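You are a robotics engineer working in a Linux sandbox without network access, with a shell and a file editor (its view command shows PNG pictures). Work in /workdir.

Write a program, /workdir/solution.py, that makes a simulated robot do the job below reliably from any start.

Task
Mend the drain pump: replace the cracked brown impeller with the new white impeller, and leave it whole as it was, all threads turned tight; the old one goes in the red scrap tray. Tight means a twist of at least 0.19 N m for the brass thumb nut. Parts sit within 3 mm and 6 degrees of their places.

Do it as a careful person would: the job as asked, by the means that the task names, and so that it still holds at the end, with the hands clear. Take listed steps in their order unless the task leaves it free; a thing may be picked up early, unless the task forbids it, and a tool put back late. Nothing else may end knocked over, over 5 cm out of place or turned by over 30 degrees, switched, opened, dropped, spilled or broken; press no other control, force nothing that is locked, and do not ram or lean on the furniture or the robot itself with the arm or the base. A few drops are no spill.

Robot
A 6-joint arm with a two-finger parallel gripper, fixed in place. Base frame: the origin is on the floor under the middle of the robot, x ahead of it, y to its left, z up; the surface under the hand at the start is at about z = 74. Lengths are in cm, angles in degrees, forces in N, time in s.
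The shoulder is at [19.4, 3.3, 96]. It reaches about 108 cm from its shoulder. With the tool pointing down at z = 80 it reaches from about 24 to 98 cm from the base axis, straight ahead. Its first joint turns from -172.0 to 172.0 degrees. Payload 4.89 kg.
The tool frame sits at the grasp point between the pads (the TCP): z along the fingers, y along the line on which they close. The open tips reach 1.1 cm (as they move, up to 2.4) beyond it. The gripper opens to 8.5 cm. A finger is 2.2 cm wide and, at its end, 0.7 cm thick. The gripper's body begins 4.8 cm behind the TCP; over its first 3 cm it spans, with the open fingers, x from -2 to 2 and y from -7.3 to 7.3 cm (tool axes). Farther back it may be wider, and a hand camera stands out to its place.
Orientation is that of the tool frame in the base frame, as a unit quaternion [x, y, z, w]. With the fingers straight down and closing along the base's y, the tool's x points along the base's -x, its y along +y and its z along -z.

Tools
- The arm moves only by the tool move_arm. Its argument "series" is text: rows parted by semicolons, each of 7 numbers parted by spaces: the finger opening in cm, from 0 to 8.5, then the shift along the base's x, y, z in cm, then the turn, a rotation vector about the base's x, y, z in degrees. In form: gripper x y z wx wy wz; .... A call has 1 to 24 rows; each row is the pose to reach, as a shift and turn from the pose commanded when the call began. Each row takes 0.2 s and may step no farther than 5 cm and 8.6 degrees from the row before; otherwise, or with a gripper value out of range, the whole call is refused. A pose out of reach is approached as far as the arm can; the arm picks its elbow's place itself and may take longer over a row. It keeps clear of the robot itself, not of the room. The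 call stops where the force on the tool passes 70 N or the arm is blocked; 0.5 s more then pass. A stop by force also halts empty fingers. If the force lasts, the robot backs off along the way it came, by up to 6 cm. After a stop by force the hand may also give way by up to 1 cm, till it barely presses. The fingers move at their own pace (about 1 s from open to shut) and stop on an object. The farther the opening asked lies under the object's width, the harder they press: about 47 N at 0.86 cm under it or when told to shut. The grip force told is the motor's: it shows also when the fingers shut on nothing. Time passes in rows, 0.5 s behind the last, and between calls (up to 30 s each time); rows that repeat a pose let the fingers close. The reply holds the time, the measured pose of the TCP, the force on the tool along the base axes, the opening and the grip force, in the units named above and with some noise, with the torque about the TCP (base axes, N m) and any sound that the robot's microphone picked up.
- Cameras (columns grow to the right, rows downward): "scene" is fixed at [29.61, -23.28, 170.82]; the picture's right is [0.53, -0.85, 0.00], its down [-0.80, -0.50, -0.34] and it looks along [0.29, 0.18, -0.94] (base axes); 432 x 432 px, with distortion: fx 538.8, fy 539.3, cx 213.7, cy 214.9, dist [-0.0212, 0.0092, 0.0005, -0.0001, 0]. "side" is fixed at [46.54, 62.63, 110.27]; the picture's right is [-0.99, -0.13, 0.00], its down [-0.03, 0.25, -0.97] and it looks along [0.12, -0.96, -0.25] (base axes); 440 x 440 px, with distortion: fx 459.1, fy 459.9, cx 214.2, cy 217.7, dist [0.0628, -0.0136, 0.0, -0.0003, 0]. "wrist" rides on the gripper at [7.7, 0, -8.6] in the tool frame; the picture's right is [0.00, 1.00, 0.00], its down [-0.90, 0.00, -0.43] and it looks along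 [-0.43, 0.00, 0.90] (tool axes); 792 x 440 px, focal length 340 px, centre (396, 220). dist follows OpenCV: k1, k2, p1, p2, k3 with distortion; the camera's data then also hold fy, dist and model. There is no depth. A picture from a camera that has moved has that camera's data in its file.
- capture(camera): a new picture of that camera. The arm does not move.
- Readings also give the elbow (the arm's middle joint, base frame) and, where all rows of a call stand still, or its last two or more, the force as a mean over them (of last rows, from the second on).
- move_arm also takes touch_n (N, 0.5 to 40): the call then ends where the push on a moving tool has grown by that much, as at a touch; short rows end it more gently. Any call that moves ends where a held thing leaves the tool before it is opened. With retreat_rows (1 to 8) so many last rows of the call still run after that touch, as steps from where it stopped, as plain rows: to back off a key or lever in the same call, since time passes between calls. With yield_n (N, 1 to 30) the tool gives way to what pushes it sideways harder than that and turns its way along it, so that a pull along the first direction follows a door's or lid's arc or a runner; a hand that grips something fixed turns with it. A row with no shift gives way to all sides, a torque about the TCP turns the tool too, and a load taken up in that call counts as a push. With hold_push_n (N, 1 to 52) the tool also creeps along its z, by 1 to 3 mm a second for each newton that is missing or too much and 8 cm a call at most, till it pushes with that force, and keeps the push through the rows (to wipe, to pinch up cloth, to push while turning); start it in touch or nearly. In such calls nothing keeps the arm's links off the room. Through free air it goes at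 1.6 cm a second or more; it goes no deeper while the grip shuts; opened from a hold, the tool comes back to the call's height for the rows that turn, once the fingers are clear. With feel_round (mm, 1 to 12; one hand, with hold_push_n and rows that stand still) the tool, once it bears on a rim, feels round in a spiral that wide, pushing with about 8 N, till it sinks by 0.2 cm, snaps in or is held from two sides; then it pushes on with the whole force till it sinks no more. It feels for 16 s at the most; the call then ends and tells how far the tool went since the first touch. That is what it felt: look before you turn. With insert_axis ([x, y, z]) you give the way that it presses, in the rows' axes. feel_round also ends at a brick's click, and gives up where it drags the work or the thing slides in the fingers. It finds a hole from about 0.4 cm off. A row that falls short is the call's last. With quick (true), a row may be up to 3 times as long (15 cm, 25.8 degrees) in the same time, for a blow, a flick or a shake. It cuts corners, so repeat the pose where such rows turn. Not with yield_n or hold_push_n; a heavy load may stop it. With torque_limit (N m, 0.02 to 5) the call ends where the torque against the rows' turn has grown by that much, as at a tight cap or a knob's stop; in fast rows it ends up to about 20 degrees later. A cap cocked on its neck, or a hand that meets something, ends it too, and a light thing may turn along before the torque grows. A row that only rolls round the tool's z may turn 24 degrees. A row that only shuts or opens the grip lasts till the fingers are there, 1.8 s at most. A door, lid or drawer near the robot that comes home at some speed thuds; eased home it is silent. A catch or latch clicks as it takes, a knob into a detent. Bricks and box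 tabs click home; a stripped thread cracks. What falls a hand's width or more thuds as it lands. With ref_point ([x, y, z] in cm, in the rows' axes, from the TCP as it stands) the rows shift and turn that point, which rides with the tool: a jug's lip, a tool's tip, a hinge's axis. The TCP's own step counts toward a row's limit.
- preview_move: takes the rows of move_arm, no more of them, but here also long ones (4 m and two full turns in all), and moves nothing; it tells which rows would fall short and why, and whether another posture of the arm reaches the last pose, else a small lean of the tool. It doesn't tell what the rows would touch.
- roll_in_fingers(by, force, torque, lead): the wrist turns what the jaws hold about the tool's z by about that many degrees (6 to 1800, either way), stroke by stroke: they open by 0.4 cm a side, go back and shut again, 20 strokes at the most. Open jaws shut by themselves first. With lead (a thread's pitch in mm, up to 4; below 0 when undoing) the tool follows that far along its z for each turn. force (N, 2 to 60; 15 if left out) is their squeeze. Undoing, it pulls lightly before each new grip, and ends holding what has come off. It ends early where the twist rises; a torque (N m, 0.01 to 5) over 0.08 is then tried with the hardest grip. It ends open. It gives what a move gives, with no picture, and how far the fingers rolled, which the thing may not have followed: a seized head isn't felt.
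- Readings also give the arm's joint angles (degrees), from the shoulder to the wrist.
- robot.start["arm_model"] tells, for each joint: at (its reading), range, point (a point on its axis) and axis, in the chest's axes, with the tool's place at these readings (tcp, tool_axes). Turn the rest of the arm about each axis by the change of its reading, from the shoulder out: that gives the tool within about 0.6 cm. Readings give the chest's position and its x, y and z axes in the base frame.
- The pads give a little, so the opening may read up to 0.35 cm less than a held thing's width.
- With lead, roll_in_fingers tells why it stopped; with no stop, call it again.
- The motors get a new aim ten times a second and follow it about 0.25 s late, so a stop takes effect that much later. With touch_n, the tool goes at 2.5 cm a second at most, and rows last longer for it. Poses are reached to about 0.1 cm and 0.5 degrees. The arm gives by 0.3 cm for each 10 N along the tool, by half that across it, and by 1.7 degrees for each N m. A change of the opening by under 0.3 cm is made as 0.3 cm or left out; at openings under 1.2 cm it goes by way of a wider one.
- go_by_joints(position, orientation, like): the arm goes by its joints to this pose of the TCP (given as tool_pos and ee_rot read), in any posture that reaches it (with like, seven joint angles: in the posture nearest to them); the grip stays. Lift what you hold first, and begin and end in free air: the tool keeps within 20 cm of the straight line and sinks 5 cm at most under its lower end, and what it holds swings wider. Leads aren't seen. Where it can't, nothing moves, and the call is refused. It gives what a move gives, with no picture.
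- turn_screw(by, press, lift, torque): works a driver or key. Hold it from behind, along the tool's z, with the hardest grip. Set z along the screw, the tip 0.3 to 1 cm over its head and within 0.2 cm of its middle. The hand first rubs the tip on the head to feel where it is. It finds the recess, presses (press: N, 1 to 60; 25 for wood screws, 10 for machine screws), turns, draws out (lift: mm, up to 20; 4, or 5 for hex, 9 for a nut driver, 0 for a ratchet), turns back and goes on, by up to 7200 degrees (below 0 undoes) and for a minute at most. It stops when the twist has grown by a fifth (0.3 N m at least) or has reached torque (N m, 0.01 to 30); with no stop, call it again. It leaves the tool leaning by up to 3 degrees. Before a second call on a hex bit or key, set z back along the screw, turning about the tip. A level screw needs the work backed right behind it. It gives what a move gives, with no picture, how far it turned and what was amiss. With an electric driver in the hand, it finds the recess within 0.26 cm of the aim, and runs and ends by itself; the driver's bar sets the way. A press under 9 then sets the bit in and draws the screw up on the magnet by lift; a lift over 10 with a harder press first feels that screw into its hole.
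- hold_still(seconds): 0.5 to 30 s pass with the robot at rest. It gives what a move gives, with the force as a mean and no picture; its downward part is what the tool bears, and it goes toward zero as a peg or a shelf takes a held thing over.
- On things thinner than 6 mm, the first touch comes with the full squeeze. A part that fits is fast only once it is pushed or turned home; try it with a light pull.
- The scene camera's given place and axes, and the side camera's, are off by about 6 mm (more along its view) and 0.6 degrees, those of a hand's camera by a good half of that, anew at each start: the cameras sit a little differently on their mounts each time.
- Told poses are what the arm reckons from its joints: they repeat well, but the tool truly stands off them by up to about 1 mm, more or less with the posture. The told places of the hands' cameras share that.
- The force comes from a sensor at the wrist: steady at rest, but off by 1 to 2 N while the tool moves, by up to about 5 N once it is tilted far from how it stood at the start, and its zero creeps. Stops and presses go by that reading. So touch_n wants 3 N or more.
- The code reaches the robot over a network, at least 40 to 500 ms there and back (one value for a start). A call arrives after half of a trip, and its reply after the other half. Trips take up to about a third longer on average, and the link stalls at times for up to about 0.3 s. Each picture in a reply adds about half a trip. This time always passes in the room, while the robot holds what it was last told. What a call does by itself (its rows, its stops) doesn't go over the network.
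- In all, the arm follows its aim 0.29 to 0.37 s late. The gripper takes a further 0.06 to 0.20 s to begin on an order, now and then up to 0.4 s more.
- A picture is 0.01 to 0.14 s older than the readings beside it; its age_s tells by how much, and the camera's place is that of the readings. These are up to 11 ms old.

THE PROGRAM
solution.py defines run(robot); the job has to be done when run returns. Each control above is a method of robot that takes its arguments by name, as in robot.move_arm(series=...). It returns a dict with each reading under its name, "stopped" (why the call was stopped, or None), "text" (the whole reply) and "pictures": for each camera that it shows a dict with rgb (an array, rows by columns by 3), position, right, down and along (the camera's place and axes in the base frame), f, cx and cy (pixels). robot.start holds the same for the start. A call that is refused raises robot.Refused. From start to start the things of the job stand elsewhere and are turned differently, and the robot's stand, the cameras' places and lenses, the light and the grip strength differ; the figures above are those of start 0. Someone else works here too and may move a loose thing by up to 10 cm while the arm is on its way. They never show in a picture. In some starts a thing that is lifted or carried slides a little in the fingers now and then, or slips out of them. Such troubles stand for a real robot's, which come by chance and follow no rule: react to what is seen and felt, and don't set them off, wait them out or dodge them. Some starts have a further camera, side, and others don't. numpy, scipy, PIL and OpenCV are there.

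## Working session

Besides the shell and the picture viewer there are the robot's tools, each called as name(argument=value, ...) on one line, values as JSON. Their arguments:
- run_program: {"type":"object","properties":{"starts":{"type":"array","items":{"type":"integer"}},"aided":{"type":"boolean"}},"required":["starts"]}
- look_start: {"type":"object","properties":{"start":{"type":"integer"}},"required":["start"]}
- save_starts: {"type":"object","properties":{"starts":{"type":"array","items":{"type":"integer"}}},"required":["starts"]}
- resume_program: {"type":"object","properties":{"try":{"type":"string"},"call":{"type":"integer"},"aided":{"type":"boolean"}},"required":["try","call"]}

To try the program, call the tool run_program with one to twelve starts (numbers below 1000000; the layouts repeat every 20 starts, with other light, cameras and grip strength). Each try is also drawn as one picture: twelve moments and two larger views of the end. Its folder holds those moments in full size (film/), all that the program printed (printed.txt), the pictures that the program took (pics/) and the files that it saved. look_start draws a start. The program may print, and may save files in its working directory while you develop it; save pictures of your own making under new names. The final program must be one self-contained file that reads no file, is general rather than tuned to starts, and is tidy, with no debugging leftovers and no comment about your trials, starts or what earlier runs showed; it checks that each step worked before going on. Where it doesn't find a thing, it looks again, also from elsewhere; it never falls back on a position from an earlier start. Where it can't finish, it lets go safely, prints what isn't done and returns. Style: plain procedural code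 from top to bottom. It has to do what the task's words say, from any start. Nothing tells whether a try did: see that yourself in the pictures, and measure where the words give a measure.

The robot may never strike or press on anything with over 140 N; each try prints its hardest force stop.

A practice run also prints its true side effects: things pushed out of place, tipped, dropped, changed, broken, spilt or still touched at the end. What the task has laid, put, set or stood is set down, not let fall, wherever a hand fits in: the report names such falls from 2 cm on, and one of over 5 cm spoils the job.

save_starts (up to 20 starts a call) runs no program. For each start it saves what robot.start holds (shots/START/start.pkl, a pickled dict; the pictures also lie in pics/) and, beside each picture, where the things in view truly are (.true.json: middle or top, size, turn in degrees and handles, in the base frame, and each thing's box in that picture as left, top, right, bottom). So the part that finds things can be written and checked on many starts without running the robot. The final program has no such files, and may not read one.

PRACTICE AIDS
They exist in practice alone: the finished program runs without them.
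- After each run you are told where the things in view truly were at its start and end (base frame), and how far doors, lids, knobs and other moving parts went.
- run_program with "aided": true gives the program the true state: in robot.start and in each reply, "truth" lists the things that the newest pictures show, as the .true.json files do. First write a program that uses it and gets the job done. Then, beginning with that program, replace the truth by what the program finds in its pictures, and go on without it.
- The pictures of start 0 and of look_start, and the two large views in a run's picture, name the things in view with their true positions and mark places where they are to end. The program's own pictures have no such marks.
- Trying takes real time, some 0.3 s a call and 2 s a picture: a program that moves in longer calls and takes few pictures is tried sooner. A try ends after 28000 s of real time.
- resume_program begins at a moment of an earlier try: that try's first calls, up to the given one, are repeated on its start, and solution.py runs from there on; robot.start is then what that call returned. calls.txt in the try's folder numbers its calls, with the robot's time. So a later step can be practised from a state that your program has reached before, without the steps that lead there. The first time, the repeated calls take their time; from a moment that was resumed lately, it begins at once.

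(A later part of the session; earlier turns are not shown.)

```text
truly, at the start (base frame, cm): new white impeller middle [75.2, 38.1, 77.0], turned -99.0 degrees; grey pump housing middle [60.1, 31.8, 83.4], turned -45.0 degrees; brass thumb nut middle [64.1, 35.8, 84.8], turned -45.0 degrees; brass thumb nut middle [55.7, 33.9, 84.8], turned -45.0 degrees; brass thumb nut middle [62.2, 27.4, 84.8], turned -45.0 degrees; scrap top [47.0, 56.9, 74.4], turned -45.0 degrees
truly, at the end (base frame, cm): new white impeller middle [60.4, 32.2, 79.8], turned -101.0 degrees; blue lint strainer middle [60.5, 32.2, 81.7], turned -45.0 degrees; grey pump housing middle [60.1, 31.8, 83.4], turned -45.0 degrees; brass thumb nut middle [64.1, 35.8, 84.8], turned 43.0 degrees; brass thumb nut middle [55.7, 33.9, 84.8], turned -151.0 degrees; brass thumb nut middle [62.2, 27.4, 84.8], turned 139.0 degrees; cracked brown impeller middle [47.1, 56.9, 77.4], turned -45.0 degrees; scrap top [47.0, 56.9, 74.4], turned -45.0 degrees; wooden impeller stand middle [80.1, 18.2, 75.4], turned -45.0 degrees; red scrap tray middle [47.0, 56.9, 75.7], turned -45.0 degrees; leaflet middle [83.0, 59.8, 87.3], turned -47.0 degrees
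0.1, 0.03], 2.43), ([0.1, 0.04], 2.4), ([0.14, 0.02], 2.4), ([0.14, 0.05], 2.4), ([0.11, 0.03], 2.4), ([0.13, 0.02], 2.4), ([0.12, -0.06], 2.4), ([0.14, 0.04], 2.4), ([0.15, 0.04], 2.4), ([0.2, 0.05], 2.4), ([0.12, 0.03], 2.4), ([0.21, -0.04], 2.4), ([0.21, 0.04], 2.4)]
BREAK2 [-0.15, -0.11, -0.15, -0.13, -0.07, -0.12, -0.08, -0.12, -0.16, -0.09]
INHAND grip_nut 894.7 [ 0.11 -0.    1.83] tilt 0 yaw -67 gap 2.4 [30.1, 38.5, 74.8]
INHAND lift_nut 897.8 [ 0.06 -0.05  1.84] tilt 0 yaw -67 gap 2.4 [30.2, 38.5, 87.7]
INHAND carried_nut 901.3 [0.05 0.05 1.85] tilt 1 yaw -67 gap 2.4 [62.2, 27.3, 87.6]
INHAND lowered_nut 903.1 [0.04 0.   1.8 ] tilt 1 yaw -67 gap 2.4 [62.2, 27.4, 86.6]
on stud t 911.4 [62.22, 27.4, 87.32] F [-0.4, -0.9, -1.4] M [0.13, 0.02, -0.02] gap 2.4 37.4 j6 -165.1 stopped in row 1: the force on the tool changed by as much as was aske
do0 t 915.9 [62.19, 27.36, 87.14] F [-0.9, -0.6, 2.4] M [0.08, 0.04, 0.01] gap 2.4 37.3 j6 164.9 
{'name': 'brass thumb nut', 'centre': [62.2, 27.4, 85.3], 'size': [2.6, 2.6, 1.6], 'yaw': 141.0, 'tilt': 0, 'foot_top_z': [84.5, 86.1]}
do1 t 927.6 [62.28, 27.42, 87.01] F [0.5, 1.5, -0.3] M [0.08, -0.08, -0.01] gap 2.56 32.6 j6 164.7 
do2 t 938.0 [62.21, 27.38, 86.91] F [-1.1, -3.4, -0.4] M [0.09, -0.02, 0.0] gap 2.56 34.2 j6 165.0 
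do3 t 949.5 [62.21, 27.39, 86.85] F [-0.4, -0.5, 0.3] M [0.06, -0.06, 0.0] gap 2.4 36.9 j6 164.8 
do4 t 959.4 [62.22, 27.38, 86.75] F [0.6, -0.9, 0.5] M [0.08, 0.07, 0.02] gap 2.56 32.5 j6 164.4 
do5 t 970.0 [62.21, 27.37, 86.64] F [-0.6, -0.4, -0.2] M [0.04, -0.08, 0.03] gap 2.56 34.1 j6 164.6 
NEWKEY stopped in row 8 the torque grew by the amount asked; the commanded pose is now the measured one
do6 t 978.5 [62.22, 27.36, 86.71] F [-0.2, -0.9, 0.3] M [0.05, -0.05, -0.07] gap 2.4 37.2 j6 -101.3 stopped in row 8: the torque grew by the amount asked; the commanded p
TIGHT [([0.08, 0.01], 2.4), ([0.07, 0.01], 2.4), ([0.1, 0.02], 2.4), ([0.03, -0.01], 2.4), ([0.05, 0.0], 2.4), ([0.04, 0.01], 2.4), ([0.06, 0.0], 2.4), ([0.07, 0.02], 2.4), ([0.03, 0.01], 2.4), ([0.06, 0.01], 2.4), ([0.1, 0.03], 2.4), ([0.08, 0.02], 2.4), ([0.05, 0.03], 2.4), ([0.05, 0.02], 2.4), ([0.03, 0.02], 2.4), ([0.08, 0.02], 2.4), ([0.09, 0.02], 2.4), ([0.1, 0.01], 2.4), ([0.11, 0.05], 2.4), ([0.1, -0.06], 2.4), ([0.11, -0.04], 2.4), ([0.11, -0.04], 2.4), ([0.15, 0.08], 2.4), ([0.1, -0.03], 2.4), ([0.24, 0.07], 2.4), ([0.19, 0.11], 2.4), ([0.23, 0.02], 2.4), ([0.07, 0.11], 2.4), ([0.21, 0.02], 2.4), ([0.07, 0.05], 2.4)]

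start 8: the program ran to its end; ended at 861 s after 548 calls; force stops 0; side effects: none; picture: runs/007_start8/film.png
truly, at the start (base frame, cm): new white impeller middle [69.7, 17.3, 77.0], turned 143.0 degrees; blue lint strainer middle [60.5, 25.1, 81.7], turned -45.0 degrees; grey pump housing middle [60.1, 24.7, 83.4], turned -45.0 degrees; brass thumb nut middle [64.1, 28.7, 84.8], turned -45.0 degrees; brass thumb nut middle [55.7, 26.8, 84.8], turned -45.0 degrees; brass thumb nut middle [62.2, 20.3, 84.8], turned -45.0 degrees; scrap top [47.0, 49.9, 74.4], turned -45.0 degrees; red scrap tray middle [47.0, 49.9, 75.7], turned -45.0 degrees
truly, at the end (base frame, cm): new white impeller middle [60.5, 25.1, 79.8], turned 143.0 degrees; blue lint strainer middle [60.6, 25.1, 81.7], turned -46.0 degrees; grey pump housing middle [60.1, 24.7, 83.4], turned -46.0 degrees; brass thumb nut middle [64.1, 28.7, 84.8], turned -161.0 degrees; brass thumb nut middle [55.7, 26.8, 84.9], turned 130.0 degrees; brass thumb nut middle [62.2, 20.3, 84.8], turned -59.0 degrees; cracked brown impeller middle [47.1, 49.9, 77.4], turned -45.0 degrees; scrap top [47.0, 49.9, 74.4], turned -45.0 degrees; leaflet middle [86.5, 39.2, 87.3], turned -41.0 degrees; wooden impeller stand middle [80.1, 11.1, 75.4], turned -45.0 degrees; red scrap tray middle [47.0, 49.9, 75.7], turned -45.0 degrees
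), ([0.05, 0.03], 2.4), ([0.04, 0.03], 2.4), ([0.03, 0.01], 2.4), ([0.06, 0.02], 2.4), ([0.05, 0.03], 2.4), ([0.05, 0.02], 2.4), ([0.04, 0.03], 2.4), ([0.04, 0.02], 2.4), ([0.03, 0.01], 2.4), ([0.04, 0.02], 2.4), ([0.03, 0.01], 2.4), ([0.04, 0.02], 2.4), ([0.05, 0.02], 2.4), ([0.03, 0.01], 2.4), ([0.04, 0.02], 2.4), ([0.05, 0.04], 2.4), ([0.04, 0.03], 2.4), ([0.05, 0.03], 2.4)]
BREAK2 [-0.05, -0.05, -0.05, -0.04, -0.04, -0.04, -0.06, -0.05, -0.05, -0.04]
INHAND grip_nut 717.6 [-0.05 -0.    1.86] tilt 0 yaw -68 gap 2.4 [30.2, 31.4, 74.8]
INHAND lift_nut 720.1 [-0.07 -0.02  1.86] tilt 1 yaw -68 gap 2.4 [30.2, 31.4, 87.7]
INHAND carried_nut 723.0 [-0.08 -0.    1.8 ] tilt 0 yaw -68 gap 2.4 [62.3, 20.3, 87.6]
INHAND lowered_nut 724.3 [-0.03 -0.09  1.86] tilt 0 yaw -67 gap 2.4 [62.3, 20.3, 86.6]
on stud t 731.2 [62.25, 20.36, 87.24] F [0.3, -0.2, 1.4] M [0.03, 0.04, 0.01] gap 2.4 42.9 j6 -164.8 stopped in row 1: the force on the tool changed by as much as was aske
do0 t 735.8 [62.25, 20.39, 87.16] F [-1.5, 1.2, 2.3] M [0.0, 0.1, 0.02] gap 2.4 43.1 j6 165.0 
{'name': 'brass thumb nut', 'centre': [62.2, 20.3, 85.3], 'size': [2.6, 2.6, 1.6], 'yaw': 134.0, 'tilt': 0, 'foot_top_z': [84.5, 86.1]}
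do1 t 746.9 [62.29, 20.44, 87.02] F [5.0, 4.5, 0.2] M [0.09, -0.16, 0.01] gap 2.4 16.9 j6 165.1 
do2 t 757.1 [62.19, 20.38, 86.91] F [-1.4, 2.1, 1.2] M [0.0, 0.02, 0.02] gap 2.55 19.4 j6 164.8 
do3 t 767.1 [62.2, 20.38, 86.78] F [0.9, 4.4, 0.2] M [-0.05, 0.07, 0.03] gap 2.55 19.5 j6 164.5 
do4 t 777.9 [62.28, 20.42, 86.78] F [3.0, 3.2, 0.8] M [-0.07, 0.07, 0.0] gap 2.4 17.1 j6 165.0 
NEWKEY stopped in row 14 the torque grew by the amount asked; the commanded pose is now the measured one
do5 t 788.2 [62.19, 20.4, 86.69] F [-0.2, -0.2, 0.1] M [0.04, 0.03, -0.06] gap 2.4 21.0 j6 89.7 stopped in row 14: the torque grew by the amount asked; the commanded 
TIGHT [([0.04, 0.02], 2.4), ([0.04, 0.03], 2.4), ([0.05, 0.03], 2.4), ([0.04, 0.02], 2.4), ([0.05, 0.03], 2.4), ([0.06, 0.04], 2.4), ([0.05, 0.02], 2.4), ([0.05, 0.02], 2.4), ([0.05, 0.03], 2.4), ([0.04, 0.03], 2.4), ([0.05, 0.04], 2.4), ([0.07, 0.04], 2.4), ([0.05, 0.03], 2.4), ([0.06, 0.03], 2.4), ([0.05, 0.03], 2.4), ([0.04, 0.03], 2.4), ([0.05, 0.04], 2.4), ([0.06, 0.04], 2.4), ([0.05, 0.02], 2.4), ([0.05, 0.03], 2.4), ([0.06, 0.04], 2.4), ([0.09, 0.04], 2.4), ([0.07, 0.03], 2.4), ([0.05, 0.03], 2.4), ([0.06, 0.03], 2.4), ([0.08, 0.04], 2.4), ([0.08, 0.04], 2.4), ([0.06, 0.03], 2.4), ([0.07, 0.02], 2.4), ([0.07, 0.04], 2.4)]

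start 10: the program ran to its end; ended at 887 s after 542 calls; force stops 0; side effects: none; picture: runs/007_start10/film.png
truly, at the start (base frame, cm): new white impeller middle [88.8, 28.9, 77.0], turned 73.0 degrees; blue lint strainer middle [60.5, 32.2, 81.7], turned -45.0 degrees; grey pump housing middle [60.1, 31.8, 83.4], turned -45.0 degrees; brass thumb nut middle [64.1, 35.8, 84.8], turned -45.0 degrees; brass thumb nut middle [55.7, 33.9, 84.8], turned -45.0 degrees; brass thumb nut middle [62.2, 27.4, 84.8], turned -45.0 degrees; cracked brown impeller middle [60.5, 32.2, 79.8], turned -45.0 degrees; scrap top [47.0, 56.9, 74.4], turned -45.0 degrees; wooden impeller stand middle [80.1, 18.2, 75.4], turned -45.0 degrees
truly, at the end (base frame, cm): new white impeller middle [60.5, 32.2, 79.8], turned 74.0 degrees; blue lint strainer middle [60.5, 32.2, 81.7], turned -45.0 degrees; grey pump housing middle [60.1, 31.8, 83.4], turned -45.0 degrees; brass thumb nut middle [64.1, 35.8, 84.8], turned 60.0 degrees; brass thumb nut middle [55.7, 33.9, 84.8], turned 172.0 degrees; brass thumb nut middle [62.2, 27.4, 84.8], turned 111.0 degrees; cracked brown impeller middle [47.0, 56.9, 77.4], turned -46.0 degrees; scrap top [47.0, 56.9, 74.4], turned -45.0 degrees; wooden impeller stand middle [80.1, 18.2, 75.4], turned -45.0 degrees; leaflet middle [76.9, 59.6, 87.3], turned -33.0 degrees; red scrap tray middle [47.0, 56.9, 75.7], turned -45.0 degrees
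, 0.05], 2.4), ([0.14, 0.06], 2.4), ([0.12, 0.03], 2.4), ([0.13, 0.07], 2.4), ([0.15, 0.1], 2.4), ([0.15, 0.09], 2.4), ([0.15, 0.06], 2.4), ([0.19, 0.05], 2.4), ([0.23, 0.01], 2.4), ([0.21, -0.08], 2.4), ([0.18, 0.11], 2.4), ([0.2, -0.01], 2.4), ([0.23, 0.12], 2.4)]
BREAK2 [-0.23, -0.2, -0.14, -0.12, -0.11, -0.13, -0.09, -0.07, -0.08, -0.08]
INHAND grip_nut 734.9 [-0.01  0.03  1.89] tilt 0 yaw -68 gap 2.4 [30.2, 38.6, 74.8]
INHAND lift_nut 737.6 [-0.04  0.02  1.88] tilt 0 yaw -68 gap 2.4 [30.2, 38.6, 87.6]
INHAND carried_nut 740.8 [0.03 0.01 1.9 ] tilt 0 yaw -67 gap 2.4 [62.3, 27.4, 87.6]
INHAND lowered_nut 742.2 [ 0.04 -0.01  1.84] tilt 0 yaw -67 gap 2.4 [62.1, 27.4, 86.6]
on stud t 749.5 [62.22, 27.41, 87.28] F [0.2, 0.3, 1.0] M [-0.02, 0.04, 0.02] gap 2.4 31.8 j6 -164.8 stopped in row 1: the force on the tool changed by as much as was aske
do0 t 754.1 [62.24, 27.4, 87.18] F [-3.5, -2.4, 5.7] M [-0.05, -0.02, 0.04] gap 2.4 32.1 j6 165.2 
{'name': 'brass thumb nut', 'centre': [62.2, 27.4, 85.3], 'size': [2.6, 2.6, 1.6], 'yaw': 141.0, 'tilt': 0, 'foot_top_z': [84.5, 86.1]}
do1 t 765.5 [62.29, 27.44, 87.0] F [-3.4, 2.9, 0.6] M [-0.08, -0.12, 0.02] gap 2.55 33.6 j6 165.1 
do2 t 776.7 [62.2, 27.38, 86.95] F [-0.1, -0.2, -0.1] M [0.04, 0.02, 0.06] gap 2.55 37.4 j6 165.1 
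do3 t 786.3 [62.26, 27.42, 86.83] F [-0.5, -0.4, 0.4] M [0.02, -0.1, 0.04] gap 2.4 31.3 j6 165.3 
do4 t 796.8 [62.17, 27.4, 86.75] F [-0.8, 0.3, 0.2] M [-0.01, -0.05, 0.03] gap 2.55 33.6 j6 165.2 
do5 t 806.6 [62.25, 27.42, 86.66] F [-0.4, -0.3, 2.9] M [-0.03, -0.07, 0.03] gap 2.55 36.5 j6 165.4 
NEWKEY stopped in row 10 the torque grew by the amount asked; the commanded pose is now the measured one
do6 t 814.9 [62.19, 27.37, 86.62] F [-1.1, -0.2, 0.5] M [0.06, -0.1, -0.05] gap 2.4 30.9 j6 -71.8 stopped in row 10: the torque grew by the amount asked; the commanded 
TIGHT [([0.07, 0.04], 2.4), ([0.08, 0.04], 2.4), ([0.08, 0.04], 2.4), ([0.09, 0.06], 2.4), ([0.09, 0.05], 2.4), ([0.08, 0.04], 2.4), ([0.13, 0.06], 2.4), ([0.1, 0.05], 2.4), ([0.12, 0.06], 2.4), ([0.12, 0.09], 2.4), ([0.08, 0.01], 2.4), ([0.13, -0.01], 2.4), ([0.13, 0.03], 2.4), ([0.11, 0.05], 2.4), ([0.14, 0.07], 2.4), ([0.15, 0.09], 2.4), ([0.27, 0.0], 2.4), ([0.27, 0.11], 2.4), ([0.19, 0.01], 2.4), ([0.31, 0.13], 2.4), ([0.26, 0.16], 2.4), ([0.36, 0.07], 2.4), ([0.36, 0.15], 2.4), ([0.26, 0.08], 2.43), ([0.43, 0.33], 2.43), ([0.34, 0.3], 2.43), ([0.47, 0.2], 2.43), ([0.48, 0.36], 2.43), ([0.4, 0.26], 2.43), ([0.42, 0.29], 2.43)]

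start 11: the program ran to its end; ended at 914 s after 554 calls; force stops 0; side effects: none; picture: runs/007_start11/film.png
truly, at the start (base frame, cm): new white impeller middle [85.3, 30.7, 77.0], turned -88.0 degrees; blue lint strainer middle [67.5, 32.2, 81.7], turned -45.0 degrees; grey pump housing middle [67.1, 31.8, 83.4], turned -45.0 degrees; brass thumb nut middle [71.1, 35.8, 84.8], turned -45.0 degrees; brass thumb nut middle [62.7, 33.9, 84.8], turned -45.0 degrees; brass thumb nut middle [69.3, 27.4, 84.8], turned -45.0 degrees; cracked brown impeller middle [67.5, 32.2, 79.8], turned -45.0 degrees; scrap top [54.1, 56.9, 74.4], turned -45.0 degrees
truly, at the end (base frame, cm): new white impeller middle [67.6, 32.2, 79.8], turned -88.0 degrees; blue lint strainer middle [67.5, 32.2, 81.7], turned -45.0 degrees; grey pump housing middle [67.1, 31.8, 83.4], turned -45.0 degrees; brass thumb nut middle [71.1, 35.8, 84.8], turned 38.0 degrees; brass thumb nut middle [62.7, 33.9, 85.0], turned 51.0 degrees; brass thumb nut middle [69.3, 27.4, 84.9], turned 41.0 degrees; cracked brown impeller middle [54.2, 56.9, 77.4], turned -44.0 degrees; scrap top [54.1, 56.9, 74.4], turned -45.0 degrees; leaflet middle [82.7, 57.7, 87.3], turned -51.0 degrees; wooden impeller stand middle [87.2, 18.2, 75.4], turned -45.0 degrees; red scrap tray middle [54.1, 56.9, 75.7], turned -45.0 degrees
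4], 2.4), ([0.07, 0.04], 2.4), ([0.09, 0.04], 2.4), ([0.09, 0.05], 2.4), ([0.09, 0.05], 2.4), ([0.06, 0.04], 2.4), ([0.07, 0.06], 2.4), ([0.06, 0.05], 2.4), ([0.06, 0.04], 2.4), ([0.09, 0.05], 2.4), ([0.1, 0.06], 2.4), ([0.1, 0.05], 2.4), ([0.08, 0.07], 2.4), ([0.08, 0.05], 2.4), ([0.08, 0.05], 2.4), ([0.07, 0.05], 2.4), ([0.08, 0.06], 2.4), ([0.06, 0.05], 2.4)]
BREAK2 [-0.04, -0.02, -0.01, -0.05, -0.04, -0.02, -0.05, -0.02, -0.03, -0.02]
INHAND grip_nut 761.9 [ 0.09 -0.01  1.87] tilt 0 yaw -67 gap 2.4 [37.3, 38.5, 74.8]
INHAND lift_nut 764.6 [ 0.01 -0.05  1.93] tilt 0 yaw -67 gap 2.4 [37.3, 38.5, 87.6]
INHAND carried_nut 767.9 [ 0.03 -0.    1.85] tilt 0 yaw -68 gap 2.4 [69.3, 27.3, 87.6]
INHAND lowered_nut 769.4 [0.01 0.02 1.91] tilt 0 yaw -67 gap 2.4 [69.2, 27.5, 86.5]
on stud t 777.1 [69.22, 27.41, 87.29] F [-0.3, 1.3, 0.4] M [-0.19, 0.02, 0.02] gap 2.4 36.3 j6 -164.9 stopped in row 1: the force on the tool changed by as much as was aske
do0 t 782.3 [69.24, 27.39, 87.19] F [-0.5, 0.4, 2.5] M [-0.01, 0.03, 0.05] gap 2.4 36.8 j6 164.7 
{'name': 'brass thumb nut', 'centre': [69.3, 27.4, 85.3], 'size': [2.6, 2.6, 1.6], 'yaw': 140.0, 'tilt': 0, 'foot_top_z': [84.5, 86.1]}
do1 t 793.0 [69.17, 27.4, 86.98] F [-4.9, -2.7, -0.3] M [0.0, 0.03, 0.04] gap 2.4 33.0 j6 165.2 
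do2 t 804.3 [69.25, 27.42, 86.98] F [0.7, 3.0, 0.1] M [-0.04, 0.02, 0.04] gap 2.56 39.4 j6 165.0 
do3 t 816.0 [69.31, 27.42, 86.81] F [1.2, 3.5, -0.4] M [-0.12, 0.15, 0.06] gap 2.56 41.6 j6 164.8 
do4 t 827.7 [69.26, 27.42, 86.72] F [-0.5, 0.3, -0.2] M [-0.05, -0.05, 0.06] gap 2.4 36.3 j6 164.9 
NEWKEY stopped in row 10 the torque grew by the amount asked; the commanded pose is now the measured one
do5 t 837.2 [69.24, 27.4, 86.7] F [-0.8, 0.5, -0.4] M [0.02, -0.06, 0.0] gap 2.56 38.8 j6 -5.1 stopped in row 10: the torque grew by the amount asked; the commanded 
TIGHT [([0.06, 0.02], 2.56), ([0.07, 0.04], 2.56), ([0.08, 0.05], 2.56), ([0.06, 0.02], 2.56), ([0.09, 0.03], 2.56), ([0.08, 0.02], 2.56), ([0.04, 0.01], 2.52), ([-0.02, -0.02], 2.48), ([0.06, 0.03], 2.4), ([0.06, 0.02], 2.4), ([0.07, 0.04], 2.4), ([0.06, 0.04], 2.4), ([0.06, 0.03], 2.4), ([0.05, 0.04], 2.4), ([0.08, 0.05], 2.4), ([0.07, 0.04], 2.4), ([0.07, 0.04], 2.4), ([0.05, 0.05], 2.4), ([0.06, 0.04], 2.4), ([0.06, 0.04], 2.4), ([0.05, 0.04], 2.4), ([0.1, 0.06], 2.4), ([0.09, 0.06], 2.4), ([0.08, 0.04], 2.4), ([0.07, 0.04], 2.4), ([0.06, 0.04], 2.4), ([0.07, 0.06], 2.4), ([0.08, 0.06], 2.4), ([0.07, 0.05], 2.4), ([0.07, 0.04], 2.4)]

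start 12: the program ran to its end; ended at 781 s after 547 calls; force stops 0; side effects: none; picture: runs/007_start12/film.png
truly, at the start (base frame, cm): new white impeller middle [69.4, -32.5, 77.0], turned 150.0 degrees; blue lint strainer middle [55.5, -25.0, 81.7], turned -90.0 degrees; grey pump housing middle [54.9, -25.0, 83.4], turned -90.0 degrees; brass thumb nut middle [60.6, -25.0, 84.8], turned -90.0 degrees; brass thumb nut middle [53.4, -20.4, 84.8], turned -90.0 degrees; brass thumb nut middle [53.4, -29.6, 84.8], turned -90.0 degrees; cracked brown impeller middle [55.5, -25.0, 79.8], turned -90.0 degrees; scrap top [63.5, 2.0, 74.4], turned -90.0 degrees; red scrap tray middle [63.5, 2.0, 75.7], turned -90.0 degrees; leaflet middle [85.3, -28.4, 87.3], turned -85.0 degrees; wooden impeller stand middle [59.5, -48.7, 75.4], turned -90.0 degrees
truly, at the end (base frame, cm): new white impeller middle [55.5, -25.1, 79.8], turned 151.0 degrees; blue lint strainer middle [55.6, -25.0, 81.7], turned -90.0 degrees; grey pump housing middle [54.9, -25.0, 83.4], turned -91.0 degrees; brass thumb nut middle [60.6, -25.0, 84.8], turned -5.0 degrees; brass thumb nut middle [53.4, -20.4, 84.8], turned 40.0 degrees; brass thumb nut middle [53.4, -29.6, 84.8], turned 107.0 degrees; cracked brown impeller middle [63.6, 2.0, 77.4], turned -90.0 degrees; scrap top [63.5, 2.0, 74.4], turned -90.0 degrees; leaflet middle [85.3, -28.4, 87.3], turned -85.0 degrees; wooden impeller stand middle [59.5, -48.7, 75.4], turned -90.0 degrees; red scrap tray middle [63.5, 2.0, 75.7], turned -90.0 degrees
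0.19, 0.08], 2.4), ([0.15, 0.1], 2.4), ([0.16, 0.07], 2.4), ([0.16, 0.08], 2.4), ([0.19, 0.08], 2.4), ([0.19, 0.09], 2.4), ([0.18, 0.08], 2.4), ([0.2, 0.1], 2.4), ([0.23, 0.08], 2.4), ([0.2, 0.08], 2.4), ([0.2, 0.09], 2.4), ([0.22, 0.11], 2.4), ([0.23, 0.15], 2.4), ([0.23, 0.13], 2.4)]
BREAK2 [-0.13, -0.19, -0.1, -0.09, -0.09, -0.1, -0.14, -0.11, -0.1, -0.06]
INHAND grip_nut 648.2 [0.01 0.01 1.85] tilt 0 yaw -68 gap 2.4 [38.6, 1.0, 74.8]
INHAND lift_nut 650.4 [0.11 0.02 1.79] tilt 0 yaw -68 gap 2.4 [38.5, 1.0, 87.7]
INHAND carried_nut 653.0 [ 0.09 -0.03  1.83] tilt 0 yaw -67 gap 2.4 [53.3, -29.7, 87.7]
INHAND lowered_nut 654.0 [ 0.   -0.05  1.79] tilt 0 yaw -68 gap 2.4 [53.3, -29.6, 86.6]
on stud t 659.9 [53.33, -29.53, 87.2] F [-2.2, 3.1, 0.5] M [0.03, 0.03, 0.02] gap 2.4 34.7 j6 -164.9 stopped in row 1: the force on the tool changed by as much as was aske
do0 t 664.4 [53.31, -29.56, 87.11] F [-2.8, 3.8, 3.7] M [0.17, 0.08, 0.05] gap 2.4 34.7 j6 164.8 
{'name': 'brass thumb nut', 'centre': [53.4, -29.6, 85.3], 'size': [2.6, 2.6, 1.6], 'yaw': 82.0, 'tilt': 0, 'foot_top_z': [84.5, 86.1]}
do1 t 674.8 [53.42, -29.61, 87.06] F [0.6, 0.5, 0.3] M [-0.02, 0.0, 0.05] gap 2.55 19.9 j6 165.0 
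do2 t 684.6 [53.38, -29.62, 86.95] F [2.4, 1.4, -0.1] M [0.0, 0.03, 0.03] gap 2.55 20.4 j6 165.2 
do3 t 694.1 [53.4, -29.61, 86.78] F [0.2, 0.1, -0.1] M [-0.06, 0.07, 0.04] gap 2.4 20.2 j6 165.0 
do4 t 704.1 [53.37, -29.59, 86.82] F [3.7, 1.2, 0.3] M [0.0, 0.09, 0.02] gap 2.55 20.7 j6 165.0 
do5 t 714.1 [53.37, -29.6, 86.62] F [0.0, -0.3, 0.1] M [-0.02, 0.04, 0.03] gap 2.55 20.7 j6 164.9 
NEWKEY stopped in row 6 the torque grew by the amount asked; the commanded pose is now the measured one
do6 t 721.1 [53.35, -29.61, 86.6] F [-0.3, -0.2, 0.5] M [0.1, 0.01, -0.05] gap 2.4 20.6 j6 -128.6 stopped in row 6: the torque grew by the amount asked; the commanded p
TIGHT [([0.08, 0.05], 2.4), ([0.13, 0.06], 2.4), ([0.07, 0.04], 2.4), ([0.1, 0.05], 2.4), ([0.12, 0.06], 2.4), ([0.1, 0.05], 2.4), ([0.12, 0.06], 2.4), ([0.14, 0.06], 2.4), ([0.1, 0.04], 2.4), ([0.12, 0.07], 2.4), ([0.09, 0.05], 2.4), ([0.12, 0.04], 2.4), ([0.14, 0.02], 2.4), ([0.12, 0.05], 2.4), ([0.12, 0.03], 2.4), ([0.15, 0.03], 2.4), ([0.15, 0.05], 2.4), ([0.1, 0.01], 2.4), ([0.15, 0.08], 2.4), ([0.16, 0.01], 2.4), ([0.18, 0.07], 2.4), ([0.16, 0.04], 2.4), ([0.15, 0.08], 2.4), ([0.18, 0.13], 2.4), ([0.18, 0.05], 2.4), ([0.24, 0.11], 2.4), ([0.25, 0.13], 2.4), ([0.22, 0.01], 2.4), ([0.21, 0.03], 2.4), ([0.22, 0.19], 2.4)]

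start 13: the program ran to its end; ended at 939 s after 554 calls; force stops 0; side effects: none; picture: runs/007_start13/film.png
truly, at the start (base frame, cm): new white impeller middle [70.2, 7.2, 77.0], turned -4.0 degrees; grey pump housing middle [74.2, 24.7, 83.4], turned -45.0 degrees; brass thumb nut middle [78.2, 28.7, 84.8], turned -45.0 degrees; brass thumb nut middle [69.8, 26.8, 84.8], turned -45.0 degrees; brass thumb nut middle [76.3, 20.3, 84.8], turned -45.0 degrees; scrap top [61.2, 49.9, 74.4], turned -45.0 degrees
truly, at the end (base frame, cm): new white impeller middle [74.6, 25.2, 79.8], turned -4.0 degrees; blue lint strainer middle [74.6, 25.1, 81.7], turned -39.0 degrees; grey pump housing middle [74.2, 24.7, 83.4], turned -46.0 degrees; brass thumb nut middle [78.2, 28.7, 84.8], turned 48.0 degrees; brass thumb nut middle [69.8, 26.8, 84.8], turned -158.0 degrees; brass thumb nut middle [76.3, 20.3, 84.8], turned 152.0 degrees; cracked brown impeller middle [61.2, 49.9, 77.4], turned -45.0 degrees; scrap top [61.2, 49.9, 74.4], turned -45.0 degrees; wooden impeller stand middle [94.2, 11.1, 75.4], turned -45.0 degrees; leaflet middle [89.0, 53.5, 87.3], turned -43.0 degrees; red scrap tray middle [61.2, 49.9, 75.7], turned -45.0 degrees
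([0.13, 0.05], 2.4), ([0.14, 0.08], 2.4), ([0.1, 0.04], 2.4), ([0.13, 0.13], 2.4), ([0.18, 0.01], 2.4), ([0.2, 0.12], 2.4), ([0.17, 0.02], 2.4), ([0.18, 0.04], 2.4), ([0.19, 0.06], 2.4), ([0.24, 0.07], 2.4), ([0.24, 0.09], 2.4), ([0.23, 0.11], 2.4), ([0.25, 0.09], 2.4)]
BREAK2 [-0.2, -0.17, -0.18, -0.12, -0.08, -0.08, -0.09, -0.09, -0.09, -0.07]
INHAND grip_nut 778.1 [-0.02  0.02  1.86] tilt 0 yaw -68 gap 2.4 [44.2, 31.5, 74.8]
INHAND lift_nut 780.8 [-0.04 -0.05  1.87] tilt 0 yaw -68 gap 2.4 [44.2, 31.5, 87.6]
INHAND carried_nut 783.9 [-0.02  0.04  1.88] tilt 0 yaw -67 gap 2.4 [76.4, 20.3, 87.6]
INHAND lowered_nut 785.5 [-0.04  0.03  1.91] tilt 0 yaw -67 gap 2.4 [76.3, 20.4, 86.5]
on stud t 793.2 [76.37, 20.31, 87.26] F [-0.4, 0.7, 0.7] M [-0.09, -0.12, 0.01] gap 2.4 41.6 j6 -164.6 stopped in row 1: the force on the tool changed by as much as was aske
do0 t 798.0 [76.37, 20.3, 87.16] F [2.7, 2.7, 5.5] M [0.09, -0.02, 0.05] gap 2.4 41.8 j6 165.3 
{'name': 'brass thumb nut', 'centre': [76.3, 20.3, 85.3], 'size': [2.6, 2.6, 1.6], 'yaw': 133.0, 'tilt': 0, 'foot_top_z': [84.5, 86.1]}
do1 t 809.8 [76.37, 20.31, 87.09] F [3.1, 0.2, -0.1] M [-0.12, -0.01, 0.04] gap 2.4 21.1 j6 165.5 
do2 t 820.5 [76.46, 20.35, 86.98] F [3.8, 3.4, -0.3] M [-0.18, -0.11, 0.03] gap 2.4 20.0 j6 165.3 
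do3 t 830.8 [76.37, 20.3, 86.8] F [-0.3, 0.4, -0.4] M [-0.09, -0.04, 0.05] gap 2.4 19.7 j6 165.1 
do4 t 841.2 [76.32, 20.3, 86.71] F [-0.7, 0.8, -0.1] M [-0.04, -0.02, 0.04] gap 2.55 20.3 j6 165.0 
do5 t 852.2 [76.33, 20.32, 86.64] F [-0.8, 0.7, -0.2] M [-0.09, -0.05, 0.05] gap 2.55 20.5 j6 165.4 
NEWKEY stopped in row 8 the torque grew by the amount asked; the commanded pose is now the measured one
do6 t 860.8 [76.32, 20.34, 86.69] F [0.7, 1.1, 0.4] M [-0.07, 0.03, -0.03] gap 2.4 21.5 j6 -78.0 stopped in row 8: the torque grew by the amount asked; the commanded p
TIGHT [([0.1, 0.05], 2.4), ([0.12, 0.05], 2.4), ([0.12, 0.06], 2.4), ([0.12, 0.04], 2.4), ([0.14, 0.07], 2.4), ([0.15, 0.05], 2.4), ([0.14, 0.06], 2.4), ([0.14, 0.05], 2.4), ([0.12, 0.04], 2.4), ([0.12, 0.07], 2.4), ([0.11, 0.09], 2.4), ([0.07, 0.02], 2.4), ([0.16, 0.05], 2.4), ([0.11, 0.01], 2.4), ([0.14, 0.05], 2.4), ([0.13, 0.07], 2.4), ([0.13, 0.05], 2.4), ([0.17, 0.08], 2.4), ([0.15, 0.03], 2.4), ([0.15, 0.03], 2.4), ([0.12, 0.1], 2.4), ([0.19, 0.08], 2.4), ([0.15, 0.04], 2.4), ([0.23, 0.02], 2.4), ([0.15, 0.01], 2.4), ([0.23, 0.07], 2.4), ([0.16, 0.01], 2.4), ([0.26, 0.13], 2.4), ([0.31, 0.08], 2.4), ([0.18, 0.06], 2.4)]

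start 14: the program ran to its end; ended at 873 s after 547 calls; force stops 0; side effects: none; picture: runs/007_start14/film.png
truly, at the start (base frame, cm): new white impeller middle [75.9, -1.5, 77.0], turned -19.0 degrees; blue lint strainer middle [71.1, 14.5, 81.7], turned -45.0 degrees; grey pump housing middle [70.7, 14.1, 83.4], turned -45.0 degrees; brass thumb nut middle [74.7, 18.1, 84.8], turned -45.0 degrees; brass thumb nut middle [66.3, 16.2, 84.8], turned -45.0 degrees; brass thumb nut middle [72.8, 9.7, 84.8], turned -45.0 degrees; scrap top [57.6, 39.2, 74.4], turned -45.0 degrees
truly, at the end (base frame, cm): new white impeller middle [71.0, 14.5, 79.8], turned -19.0 degrees; blue lint strainer middle [71.0, 14.5, 81.7], turned -45.0 degrees; grey pump housing middle [70.6, 14.1, 83.4], turned -46.0 degrees; brass thumb nut middle [74.7, 18.1, 84.8], turned 12.0 degrees; brass thumb nut middle [66.3, 16.2, 85.0], turned 153.0 degrees; brass thumb nut middle [72.8, 9.7, 84.9], turned 18.0 degrees; cracked brown impeller middle [57.7, 39.1, 77.4], turned -45.0 degrees; scrap top [57.6, 39.2, 74.4], turned -45.0 degrees; wooden impeller stand middle [90.7, 0.5, 75.4], turned -45.0 degrees; leaflet middle [93.7, 36.5, 87.3], turned -42.0 degrees; red scrap tray middle [57.6, 39.2, 75.7], turned -45.0 degrees
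, 0.04], 2.39), ([0.05, 0.03], 2.39), ([0.04, 0.02], 2.39), ([0.04, 0.03], 2.39), ([0.04, 0.02], 2.39), ([0.05, 0.01], 2.39), ([0.05, 0.03], 2.39), ([0.06, 0.02], 2.39), ([0.06, 0.03], 2.39), ([0.04, 0.02], 2.39), ([0.07, 0.04], 2.39), ([0.07, 0.05], 2.39), ([0.05, 0.03], 2.39), ([0.06, 0.03], 2.39), ([0.04, 0.0], 2.39), ([0.04, 0.03], 2.39)]
BREAK2 [-0.03, -0.05, -0.05, -0.07, -0.07, -0.05, -0.04, -0.06, -0.06, -0.05]
INHAND grip_nut 727.6 [-0.12 -0.03  1.89] tilt 0 yaw -67 gap 2.39 [40.8, 20.8, 74.8]
INHAND lift_nut 730.3 [-0.07 -0.01  1.97] tilt 1 yaw -67 gap 2.39 [40.7, 20.8, 87.6]
INHAND carried_nut 733.3 [-0.1   0.04  1.87] tilt 0 yaw -68 gap 2.39 [73.0, 9.8, 87.5]
INHAND lowered_nut 734.7 [-0.09  0.05  1.91] tilt 0 yaw -68 gap 2.39 [72.8, 9.8, 86.6]
on stud t 741.8 [72.89, 9.7, 87.28] F [2.3, 1.0, -4.7] M [-0.19, 0.03, 0.01] gap 2.39 42.2 j6 -165.5 stopped in row 1: the force on the tool changed by as much as was aske
do0 t 747.0 [72.9, 9.74, 87.21] F [1.9, 1.3, 3.8] M [-0.08, 0.02, 0.03] gap 2.39 42.2 j6 164.8 
{'name': 'brass thumb nut', 'centre': [72.8, 9.7, 85.3], 'size': [2.6, 2.6, 1.6], 'yaw': 125.0, 'tilt': 0, 'foot_top_z': [84.5, 86.1]}
do1 t 757.5 [72.83, 9.71, 87.02] F [0.2, 0.3, 0.5] M [-0.11, -0.03, 0.02] gap 2.55 36.4 j6 164.5 
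do2 t 767.0 [72.77, 9.7, 86.92] F [0.0, 1.0, -0.4] M [-0.05, 0.05, 0.02] gap 2.55 37.9 j6 164.5 
do3 t 778.5 [72.91, 9.73, 86.82] F [3.0, 1.9, -0.2] M [-0.01, 0.11, 0.03] gap 2.39 41.9 j6 164.7 
do4 t 789.8 [72.78, 9.69, 86.78] F [-0.1, 0.9, -0.2] M [-0.12, 0.0, 0.03] gap 2.39 41.2 j6 164.4 
NEWKEY stopped in row 9 the torque grew by the amount asked; the commanded pose is now the measured one
do5 t 799.7 [72.82, 9.72, 86.75] F [0.0, 0.2, -0.2] M [-0.02, -0.03, -0.08] gap 2.39 40.8 j6 2.9 stopped in row 9: the torque grew by the amount asked; the commanded p
TIGHT [([0.03, 0.0], 2.39), ([0.02, 0.02], 2.39), ([0.03, 0.02], 2.39), ([0.06, 0.0], 2.39), ([0.07, 0.02], 2.39), ([0.08, 0.04], 2.39), ([0.07, 0.02], 2.39), ([0.05, 0.02], 2.39), ([0.07, 0.04], 2.39), ([0.03, 0.01], 2.39), ([0.06, 0.03], 2.39), ([0.05, 0.03], 2.39), ([0.05, 0.03], 2.39), ([-0.02, -0.01], 2.39), ([0.04, 0.03], 2.39), ([0.07, 0.03], 2.39), ([0.05, 0.02], 2.39), ([0.05, 0.03], 2.39), ([0.04, 0.03], 2.39), ([0.05, 0.03], 2.39), ([0.05, 0.03], 2.39), ([0.05, 0.04], 2.39), ([0.08, 0.03], 2.39), ([0.05, 0.03], 2.39), ([0.04, 0.03], 2.39), ([0.04, 0.02], 2.39), ([0.04, 0.03], 2.39), ([0.04, 0.02], 2.39), ([0.04, 0.02], 2.39), ([0.03, 0.02], 2.39)]

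start 15: the program ran to its end; ended at 736 s after 437 calls; force stops 0; side effects: none; picture: runs/007_start15/film.png
truly, at the start (base frame, cm): new white impeller middle [41.6, 40.6, 77.0], turned -137.0 degrees; blue lint strainer middle [35.0, 55.5, 81.7], turned 0.0 degrees; grey pump housing middle [35.0, 54.9, 83.4], turned 0.0 degrees; brass thumb nut middle [35.0, 60.6, 84.8], turned 0.0 degrees; brass thumb nut middle [30.4, 53.3, 84.8], turned 0.0 degrees; brass thumb nut middle [39.6, 53.3, 84.8], turned 0.0 degrees; scrap top [8.0, 63.5, 74.4], turned 0.0 degrees; red scrap tray middle [8.0, 63.5, 75.7], turned 0.0 degrees
truly, at the end (base frame, cm): new white impeller middle [35.1, 55.5, 79.8], turned -137.0 degrees; blue lint strainer middle [35.0, 55.5, 81.7], turned 0.0 degrees; grey pump housing middle [34.9, 55.0, 83.4], turned 0.0 degrees; brass thumb nut middle [35.0, 60.6, 84.8], turned 134.0 degrees; brass thumb nut middle [30.4, 53.3, 84.8], turned 171.0 degrees; brass thumb nut middle [39.6, 53.3, 84.8], turned 136.0 degrees; cracked brown impeller middle [8.0, 63.4, 77.4], turned 0.0 degrees; scrap top [8.0, 63.5, 74.4], turned 0.0 degrees; leaflet middle [42.2, 83.3, 87.3], turned -8.0 degrees; wooden impeller stand middle [58.8, 59.5, 75.4], turned 0.0 degrees; red scrap tray middle [8.0, 63.5, 75.7], turned 0.0 degrees
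.04, 0.16, 0.03] gap 2.57 19.8 j6 164.9 
do3 t 552.4 [30.4, 53.29, 86.87] F [1.3, 0.4, -0.3] M [-0.06, 0.21, 0.03] gap 2.39 20.0 j6 165.1 
do4 t 562.6 [30.42, 53.32, 86.7] F [2.5, -2.5, 0.1] M [-0.13, 0.28, 0.03] gap 2.57 20.4 j6 165.2 
do5 t 572.7 [30.4, 53.29, 86.6] F [2.2, -0.5, -0.4] M [0.13, 0.17, 0.02] gap 2.57 19.8 j6 164.9 
NEWKEY stopped in row 13 the torque grew by the amount asked; the commanded pose is now the measured one
do6 t 582.0 [30.43, 53.34, 86.6] F [2.3, -0.5, 0.4] M [0.06, 0.24, -0.07] gap 2.39 20.2 j6 -9.3 stopped in row 13: the torque grew by the amount asked; the commanded 
TIGHT [([0.08, 0.02], 2.39), ([0.12, 0.03], 2.39), ([0.13, 0.05], 2.39), ([0.12, 0.02], 2.39), ([0.15, 0.0], 2.39), ([0.16, 0.02], 2.39), ([0.19, 0.08], 2.39), ([0.2, 0.22], 2.39), ([0.2, 0.1], 2.39), ([0.22, 0.33], 2.39), ([0.37, 0.32], 2.39)]
BREAK2 [-0.29, -0.22, -0.19, -0.16, -0.08, -0.06, -0.09, -0.09, -0.02, -0.08]
INHAND grip_nut 634.4 [-0.06  0.02  1.86] tilt 0 yaw -67 gap 2.39 [9.0, 38.6, 74.8]
INHAND lift_nut 636.8 [ 0.01 -0.01  1.83] tilt 0 yaw -67 gap 2.39 [9.0, 38.5, 87.6]
INHAND carried_nut 639.6 [-0.07  0.04  1.82] tilt 0 yaw -67 gap 2.39 [39.6, 53.4, 87.7]
INHAND lowered_nut 640.8 [-0.01  0.04  1.92] tilt 0 yaw -67 gap 2.39 [39.6, 53.4, 86.5]
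on stud t 647.6 [39.69, 53.33, 87.24] F [1.5, -0.4, 0.5] M [0.01, 0.24, 0.01] gap 2.39 41.2 j6 -164.5 stopped in row 1: the force on the tool changed by as much as was aske
do0 t 653.2 [39.65, 53.32, 87.14] F [1.7, 0.1, 2.7] M [-0.08, 0.23, 0.04] gap 2.39 40.7 j6 165.1 
{'name': 'brass thumb nut', 'centre': [39.6, 53.3, 85.3], 'size': [2.6, 2.6, 1.6], 'yaw': 173.0, 'tilt': 0, 'foot_top_z': [84.5, 86.1]}
do1 t 663.5 [39.65, 53.31, 87.08] F [4.6, 0.5, 0.2] M [0.03, 0.22, 0.03] gap 2.57 19.8 j6 165.6 
do2 t 675.2 [39.63, 53.3, 86.86] F [0.8, 0.8, 0.2] M [-0.08, 0.07, 0.04] gap 2.57 20.0 j6 165.3 
do3 t 684.8 [39.62, 53.27, 86.86] F [1.7, 0.3, -0.2] M [-0.03, 0.24, 0.03] gap 2.39 20.2 j6 165.1 
do4 t 694.4 [39.63, 53.26, 86.69] F [2.6, -2.4, 0.7] M [-0.07, 0.26, 0.03] gap 2.57 19.6 j6 165.3 
do5 t 704.2 [39.63, 53.25, 86.65] F [1.6, -2.6, 0.3] M [-0.03, 0.23, 0.03] gap 2.57 19.5 j6 165.5 
do6 t 713.0 [39.72, 53.41, 86.6] F [0.2, 0.7, -0.3] M [-0.04, 0.17, -0.09] gap 2.39 20.5 j6 4.2 stopped in row 15: the torque grew by the amount asked; the commanded 
TIGHT [([0.17, 0.07], 2.39), ([0.16, 0.16], 2.39), ([0.11, -0.01], 2.39), ([0.19, 0.19], 2.39), ([0.27, 0.06], 2.39), ([0.29, 0.12], 2.39), ([0.38, 0.31], 2.39)]

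start 16: the program ran to its end; ended at 842 s after 543 calls; force stops 0; side effects: none; picture: runs/007_start16/film.png
truly, at the start (base frame, cm): new white impeller middle [60.4, 10.8, 77.0], turned 161.0 degrees; blue lint strainer middle [74.6, 18.0, 81.7], turned -45.0 degrees; grey pump housing middle [74.2, 17.6, 83.4], turned -45.0 degrees; brass thumb nut middle [78.2, 21.6, 84.8], turned -45.0 degrees; brass thumb nut middle [69.8, 19.8, 84.8], turned -45.0 degrees; brass thumb nut middle [76.3, 13.2, 84.8], turned -45.0 degrees; scrap top [61.2, 42.8, 74.4], turned -45.0 degrees
truly, at the end (base frame, cm): new white impeller middle [74.6, 18.0, 79.8], turned 164.0 degrees; blue lint strainer middle [74.6, 18.0, 81.7], turned -45.0 degrees; grey pump housing middle [74.2, 17.6, 83.4], turned -45.0 degrees; brass thumb nut middle [92.2, 21.8, 74.8], turned 77.0 degrees; brass thumb nut middle [69.8, 19.8, 84.8], turned 4.0 degrees; brass thumb nut middle [76.3, 13.2, 84.8], turned 59.0 degrees; cracked brown impeller middle [61.1, 42.8, 77.4], turned -45.0 degrees; scrap top [61.2, 42.8, 74.4], turned -45.0 degrees; wooden impeller stand middle [94.2, 4.1, 75.4], turned -45.0 degrees; leaflet middle [94.3, 42.2, 87.3], turned -46.0 degrees; red scrap tray middle [61.2, 42.8, 75.7], turned -45.0 degrees
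sked; the commanded 
TIGHT [([0.06, 0.03], 2.56), ([0.12, 0.03], 2.56), ([0.15, 0.06], 2.56), ([0.29, 0.1], 2.56), ([0.28, 0.11], 2.56), ([0.28, 0.1], 2.56), ([0.24, 0.14], 2.56), ([0.29, 0.15], 2.56), ([0.28, 0.16], 2.6), ([0.27, 0.15], 2.6), ([0.25, 0.12], 2.6), ([0.22, 0.15], 2.6), ([0.19, 0.11], 2.6), ([0.18, 0.09], 2.6), ([0.14, 0.13], 2.56), ([0.1, 0.06], 2.56), ([0.03, 0.0], 2.53), ([-0.02, -0.02], 2.49), ([0.1, 0.08], 2.43), ([0.21, 0.12], 2.39), ([0.3, 0.11], 2.39), ([0.45, 0.19], 2.39)]
BREAK2 [-0.07, -0.14, -0.13, -0.15, -0.1, -0.06, -0.04, -0.07, -0.02, -0.05]
INHAND grip_nut 718.2 [ 0.07 -0.02  1.85] tilt 0 yaw -67 gap 2.39 [44.2, 24.2, 74.8]
INHAND lift_nut 720.5 [ 0.05 -0.09  1.84] tilt 1 yaw -67 gap 2.39 [44.2, 24.1, 87.7]
INHAND carried_nut 723.1 [ 0.06 -0.06  1.86] tilt 0 yaw -68 gap 2.39 [76.4, 13.1, 87.6]
INHAND lowered_nut 724.2 [ 0.11 -0.04  1.89] tilt 0 yaw -67 gap 2.39 [76.2, 13.2, 86.5]
on stud t 730.2 [76.33, 13.21, 87.51] F [-0.2, -0.2, 0.2] M [0.01, -0.05, 0.01] gap 2.39 42.9 j6 -164.5 stopped in row 1: the force on the tool changed by as much as was aske
do0 t 735.3 [76.37, 13.35, 87.18] F [2.2, 3.3, 4.6] M [-0.04, 0.04, 0.04] gap 2.39 43.1 j6 165.8 
{'name': 'brass thumb nut', 'centre': [76.3, 13.2, 85.3], 'size': [2.6, 2.6, 1.6], 'yaw': 127.0, 'tilt': 0, 'foot_top_z': [84.5, 86.1]}
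do1 t 746.7 [76.41, 13.37, 87.02] F [3.3, 3.4, -0.1] M [-0.01, 0.0, 0.05] gap 2.56 37.3 j6 165.5 
do2 t 757.3 [76.37, 13.34, 86.98] F [-1.4, 2.2, 3.6] M [0.18, -0.01, 0.03] gap 2.56 39.8 j6 165.8 
do3 t 768.0 [76.33, 13.34, 86.86] F [3.0, 3.2, 0.1] M [-0.05, -0.01, 0.04] gap 2.39 43.1 j6 165.4 
do4 t 778.0 [76.4, 13.36, 86.8] F [2.1, 3.2, 1.4] M [-0.09, -0.15, 0.03] gap 2.56 37.2 j6 165.6 
do5 t 789.3 [76.33, 13.35, 86.74] F [-1.2, 3.2, 2.1] M [-0.07, -0.01, 0.03] gap 2.56 39.2 j6 165.6 
NEWKEY stopped in row 14 the torque grew by the amount asked; the commanded pose is now the measured one
do6 t 800.2 [76.39, 13.35, 86.57] F [0.5, 0.3, 0.6] M [-0.2, -0.01, -0.05] gap 2.39 43.0 j6 0.9 stopped in row 14: the torque grew by the amount asked; the commanded 
TIGHT [([0.09, 0.05], 2.39), ([0.09, 0.0], 2.39), ([0.1, 0.07], 2.39), ([0.13, 0.07], 2.39), ([0.13, -0.01], 2.39), ([0.12, 0.05], 2.39), ([0.07, -0.02], 2.39), ([0.1, 0.13], 2.39), ([0.11, -0.03], 2.39), ([0.12, 0.13], 2.39), ([0.15, 0.14], 2.39), ([0.19, 0.03], 2.39), ([0.13, 0.1], 2.39), ([0.21, 0.15], 2.39), ([0.23, 0.21], 2.39), ([0.29, 0.23], 2.39), ([0.27, 0.19], 2.39), ([0.4, 0.22], 2.39)]
```

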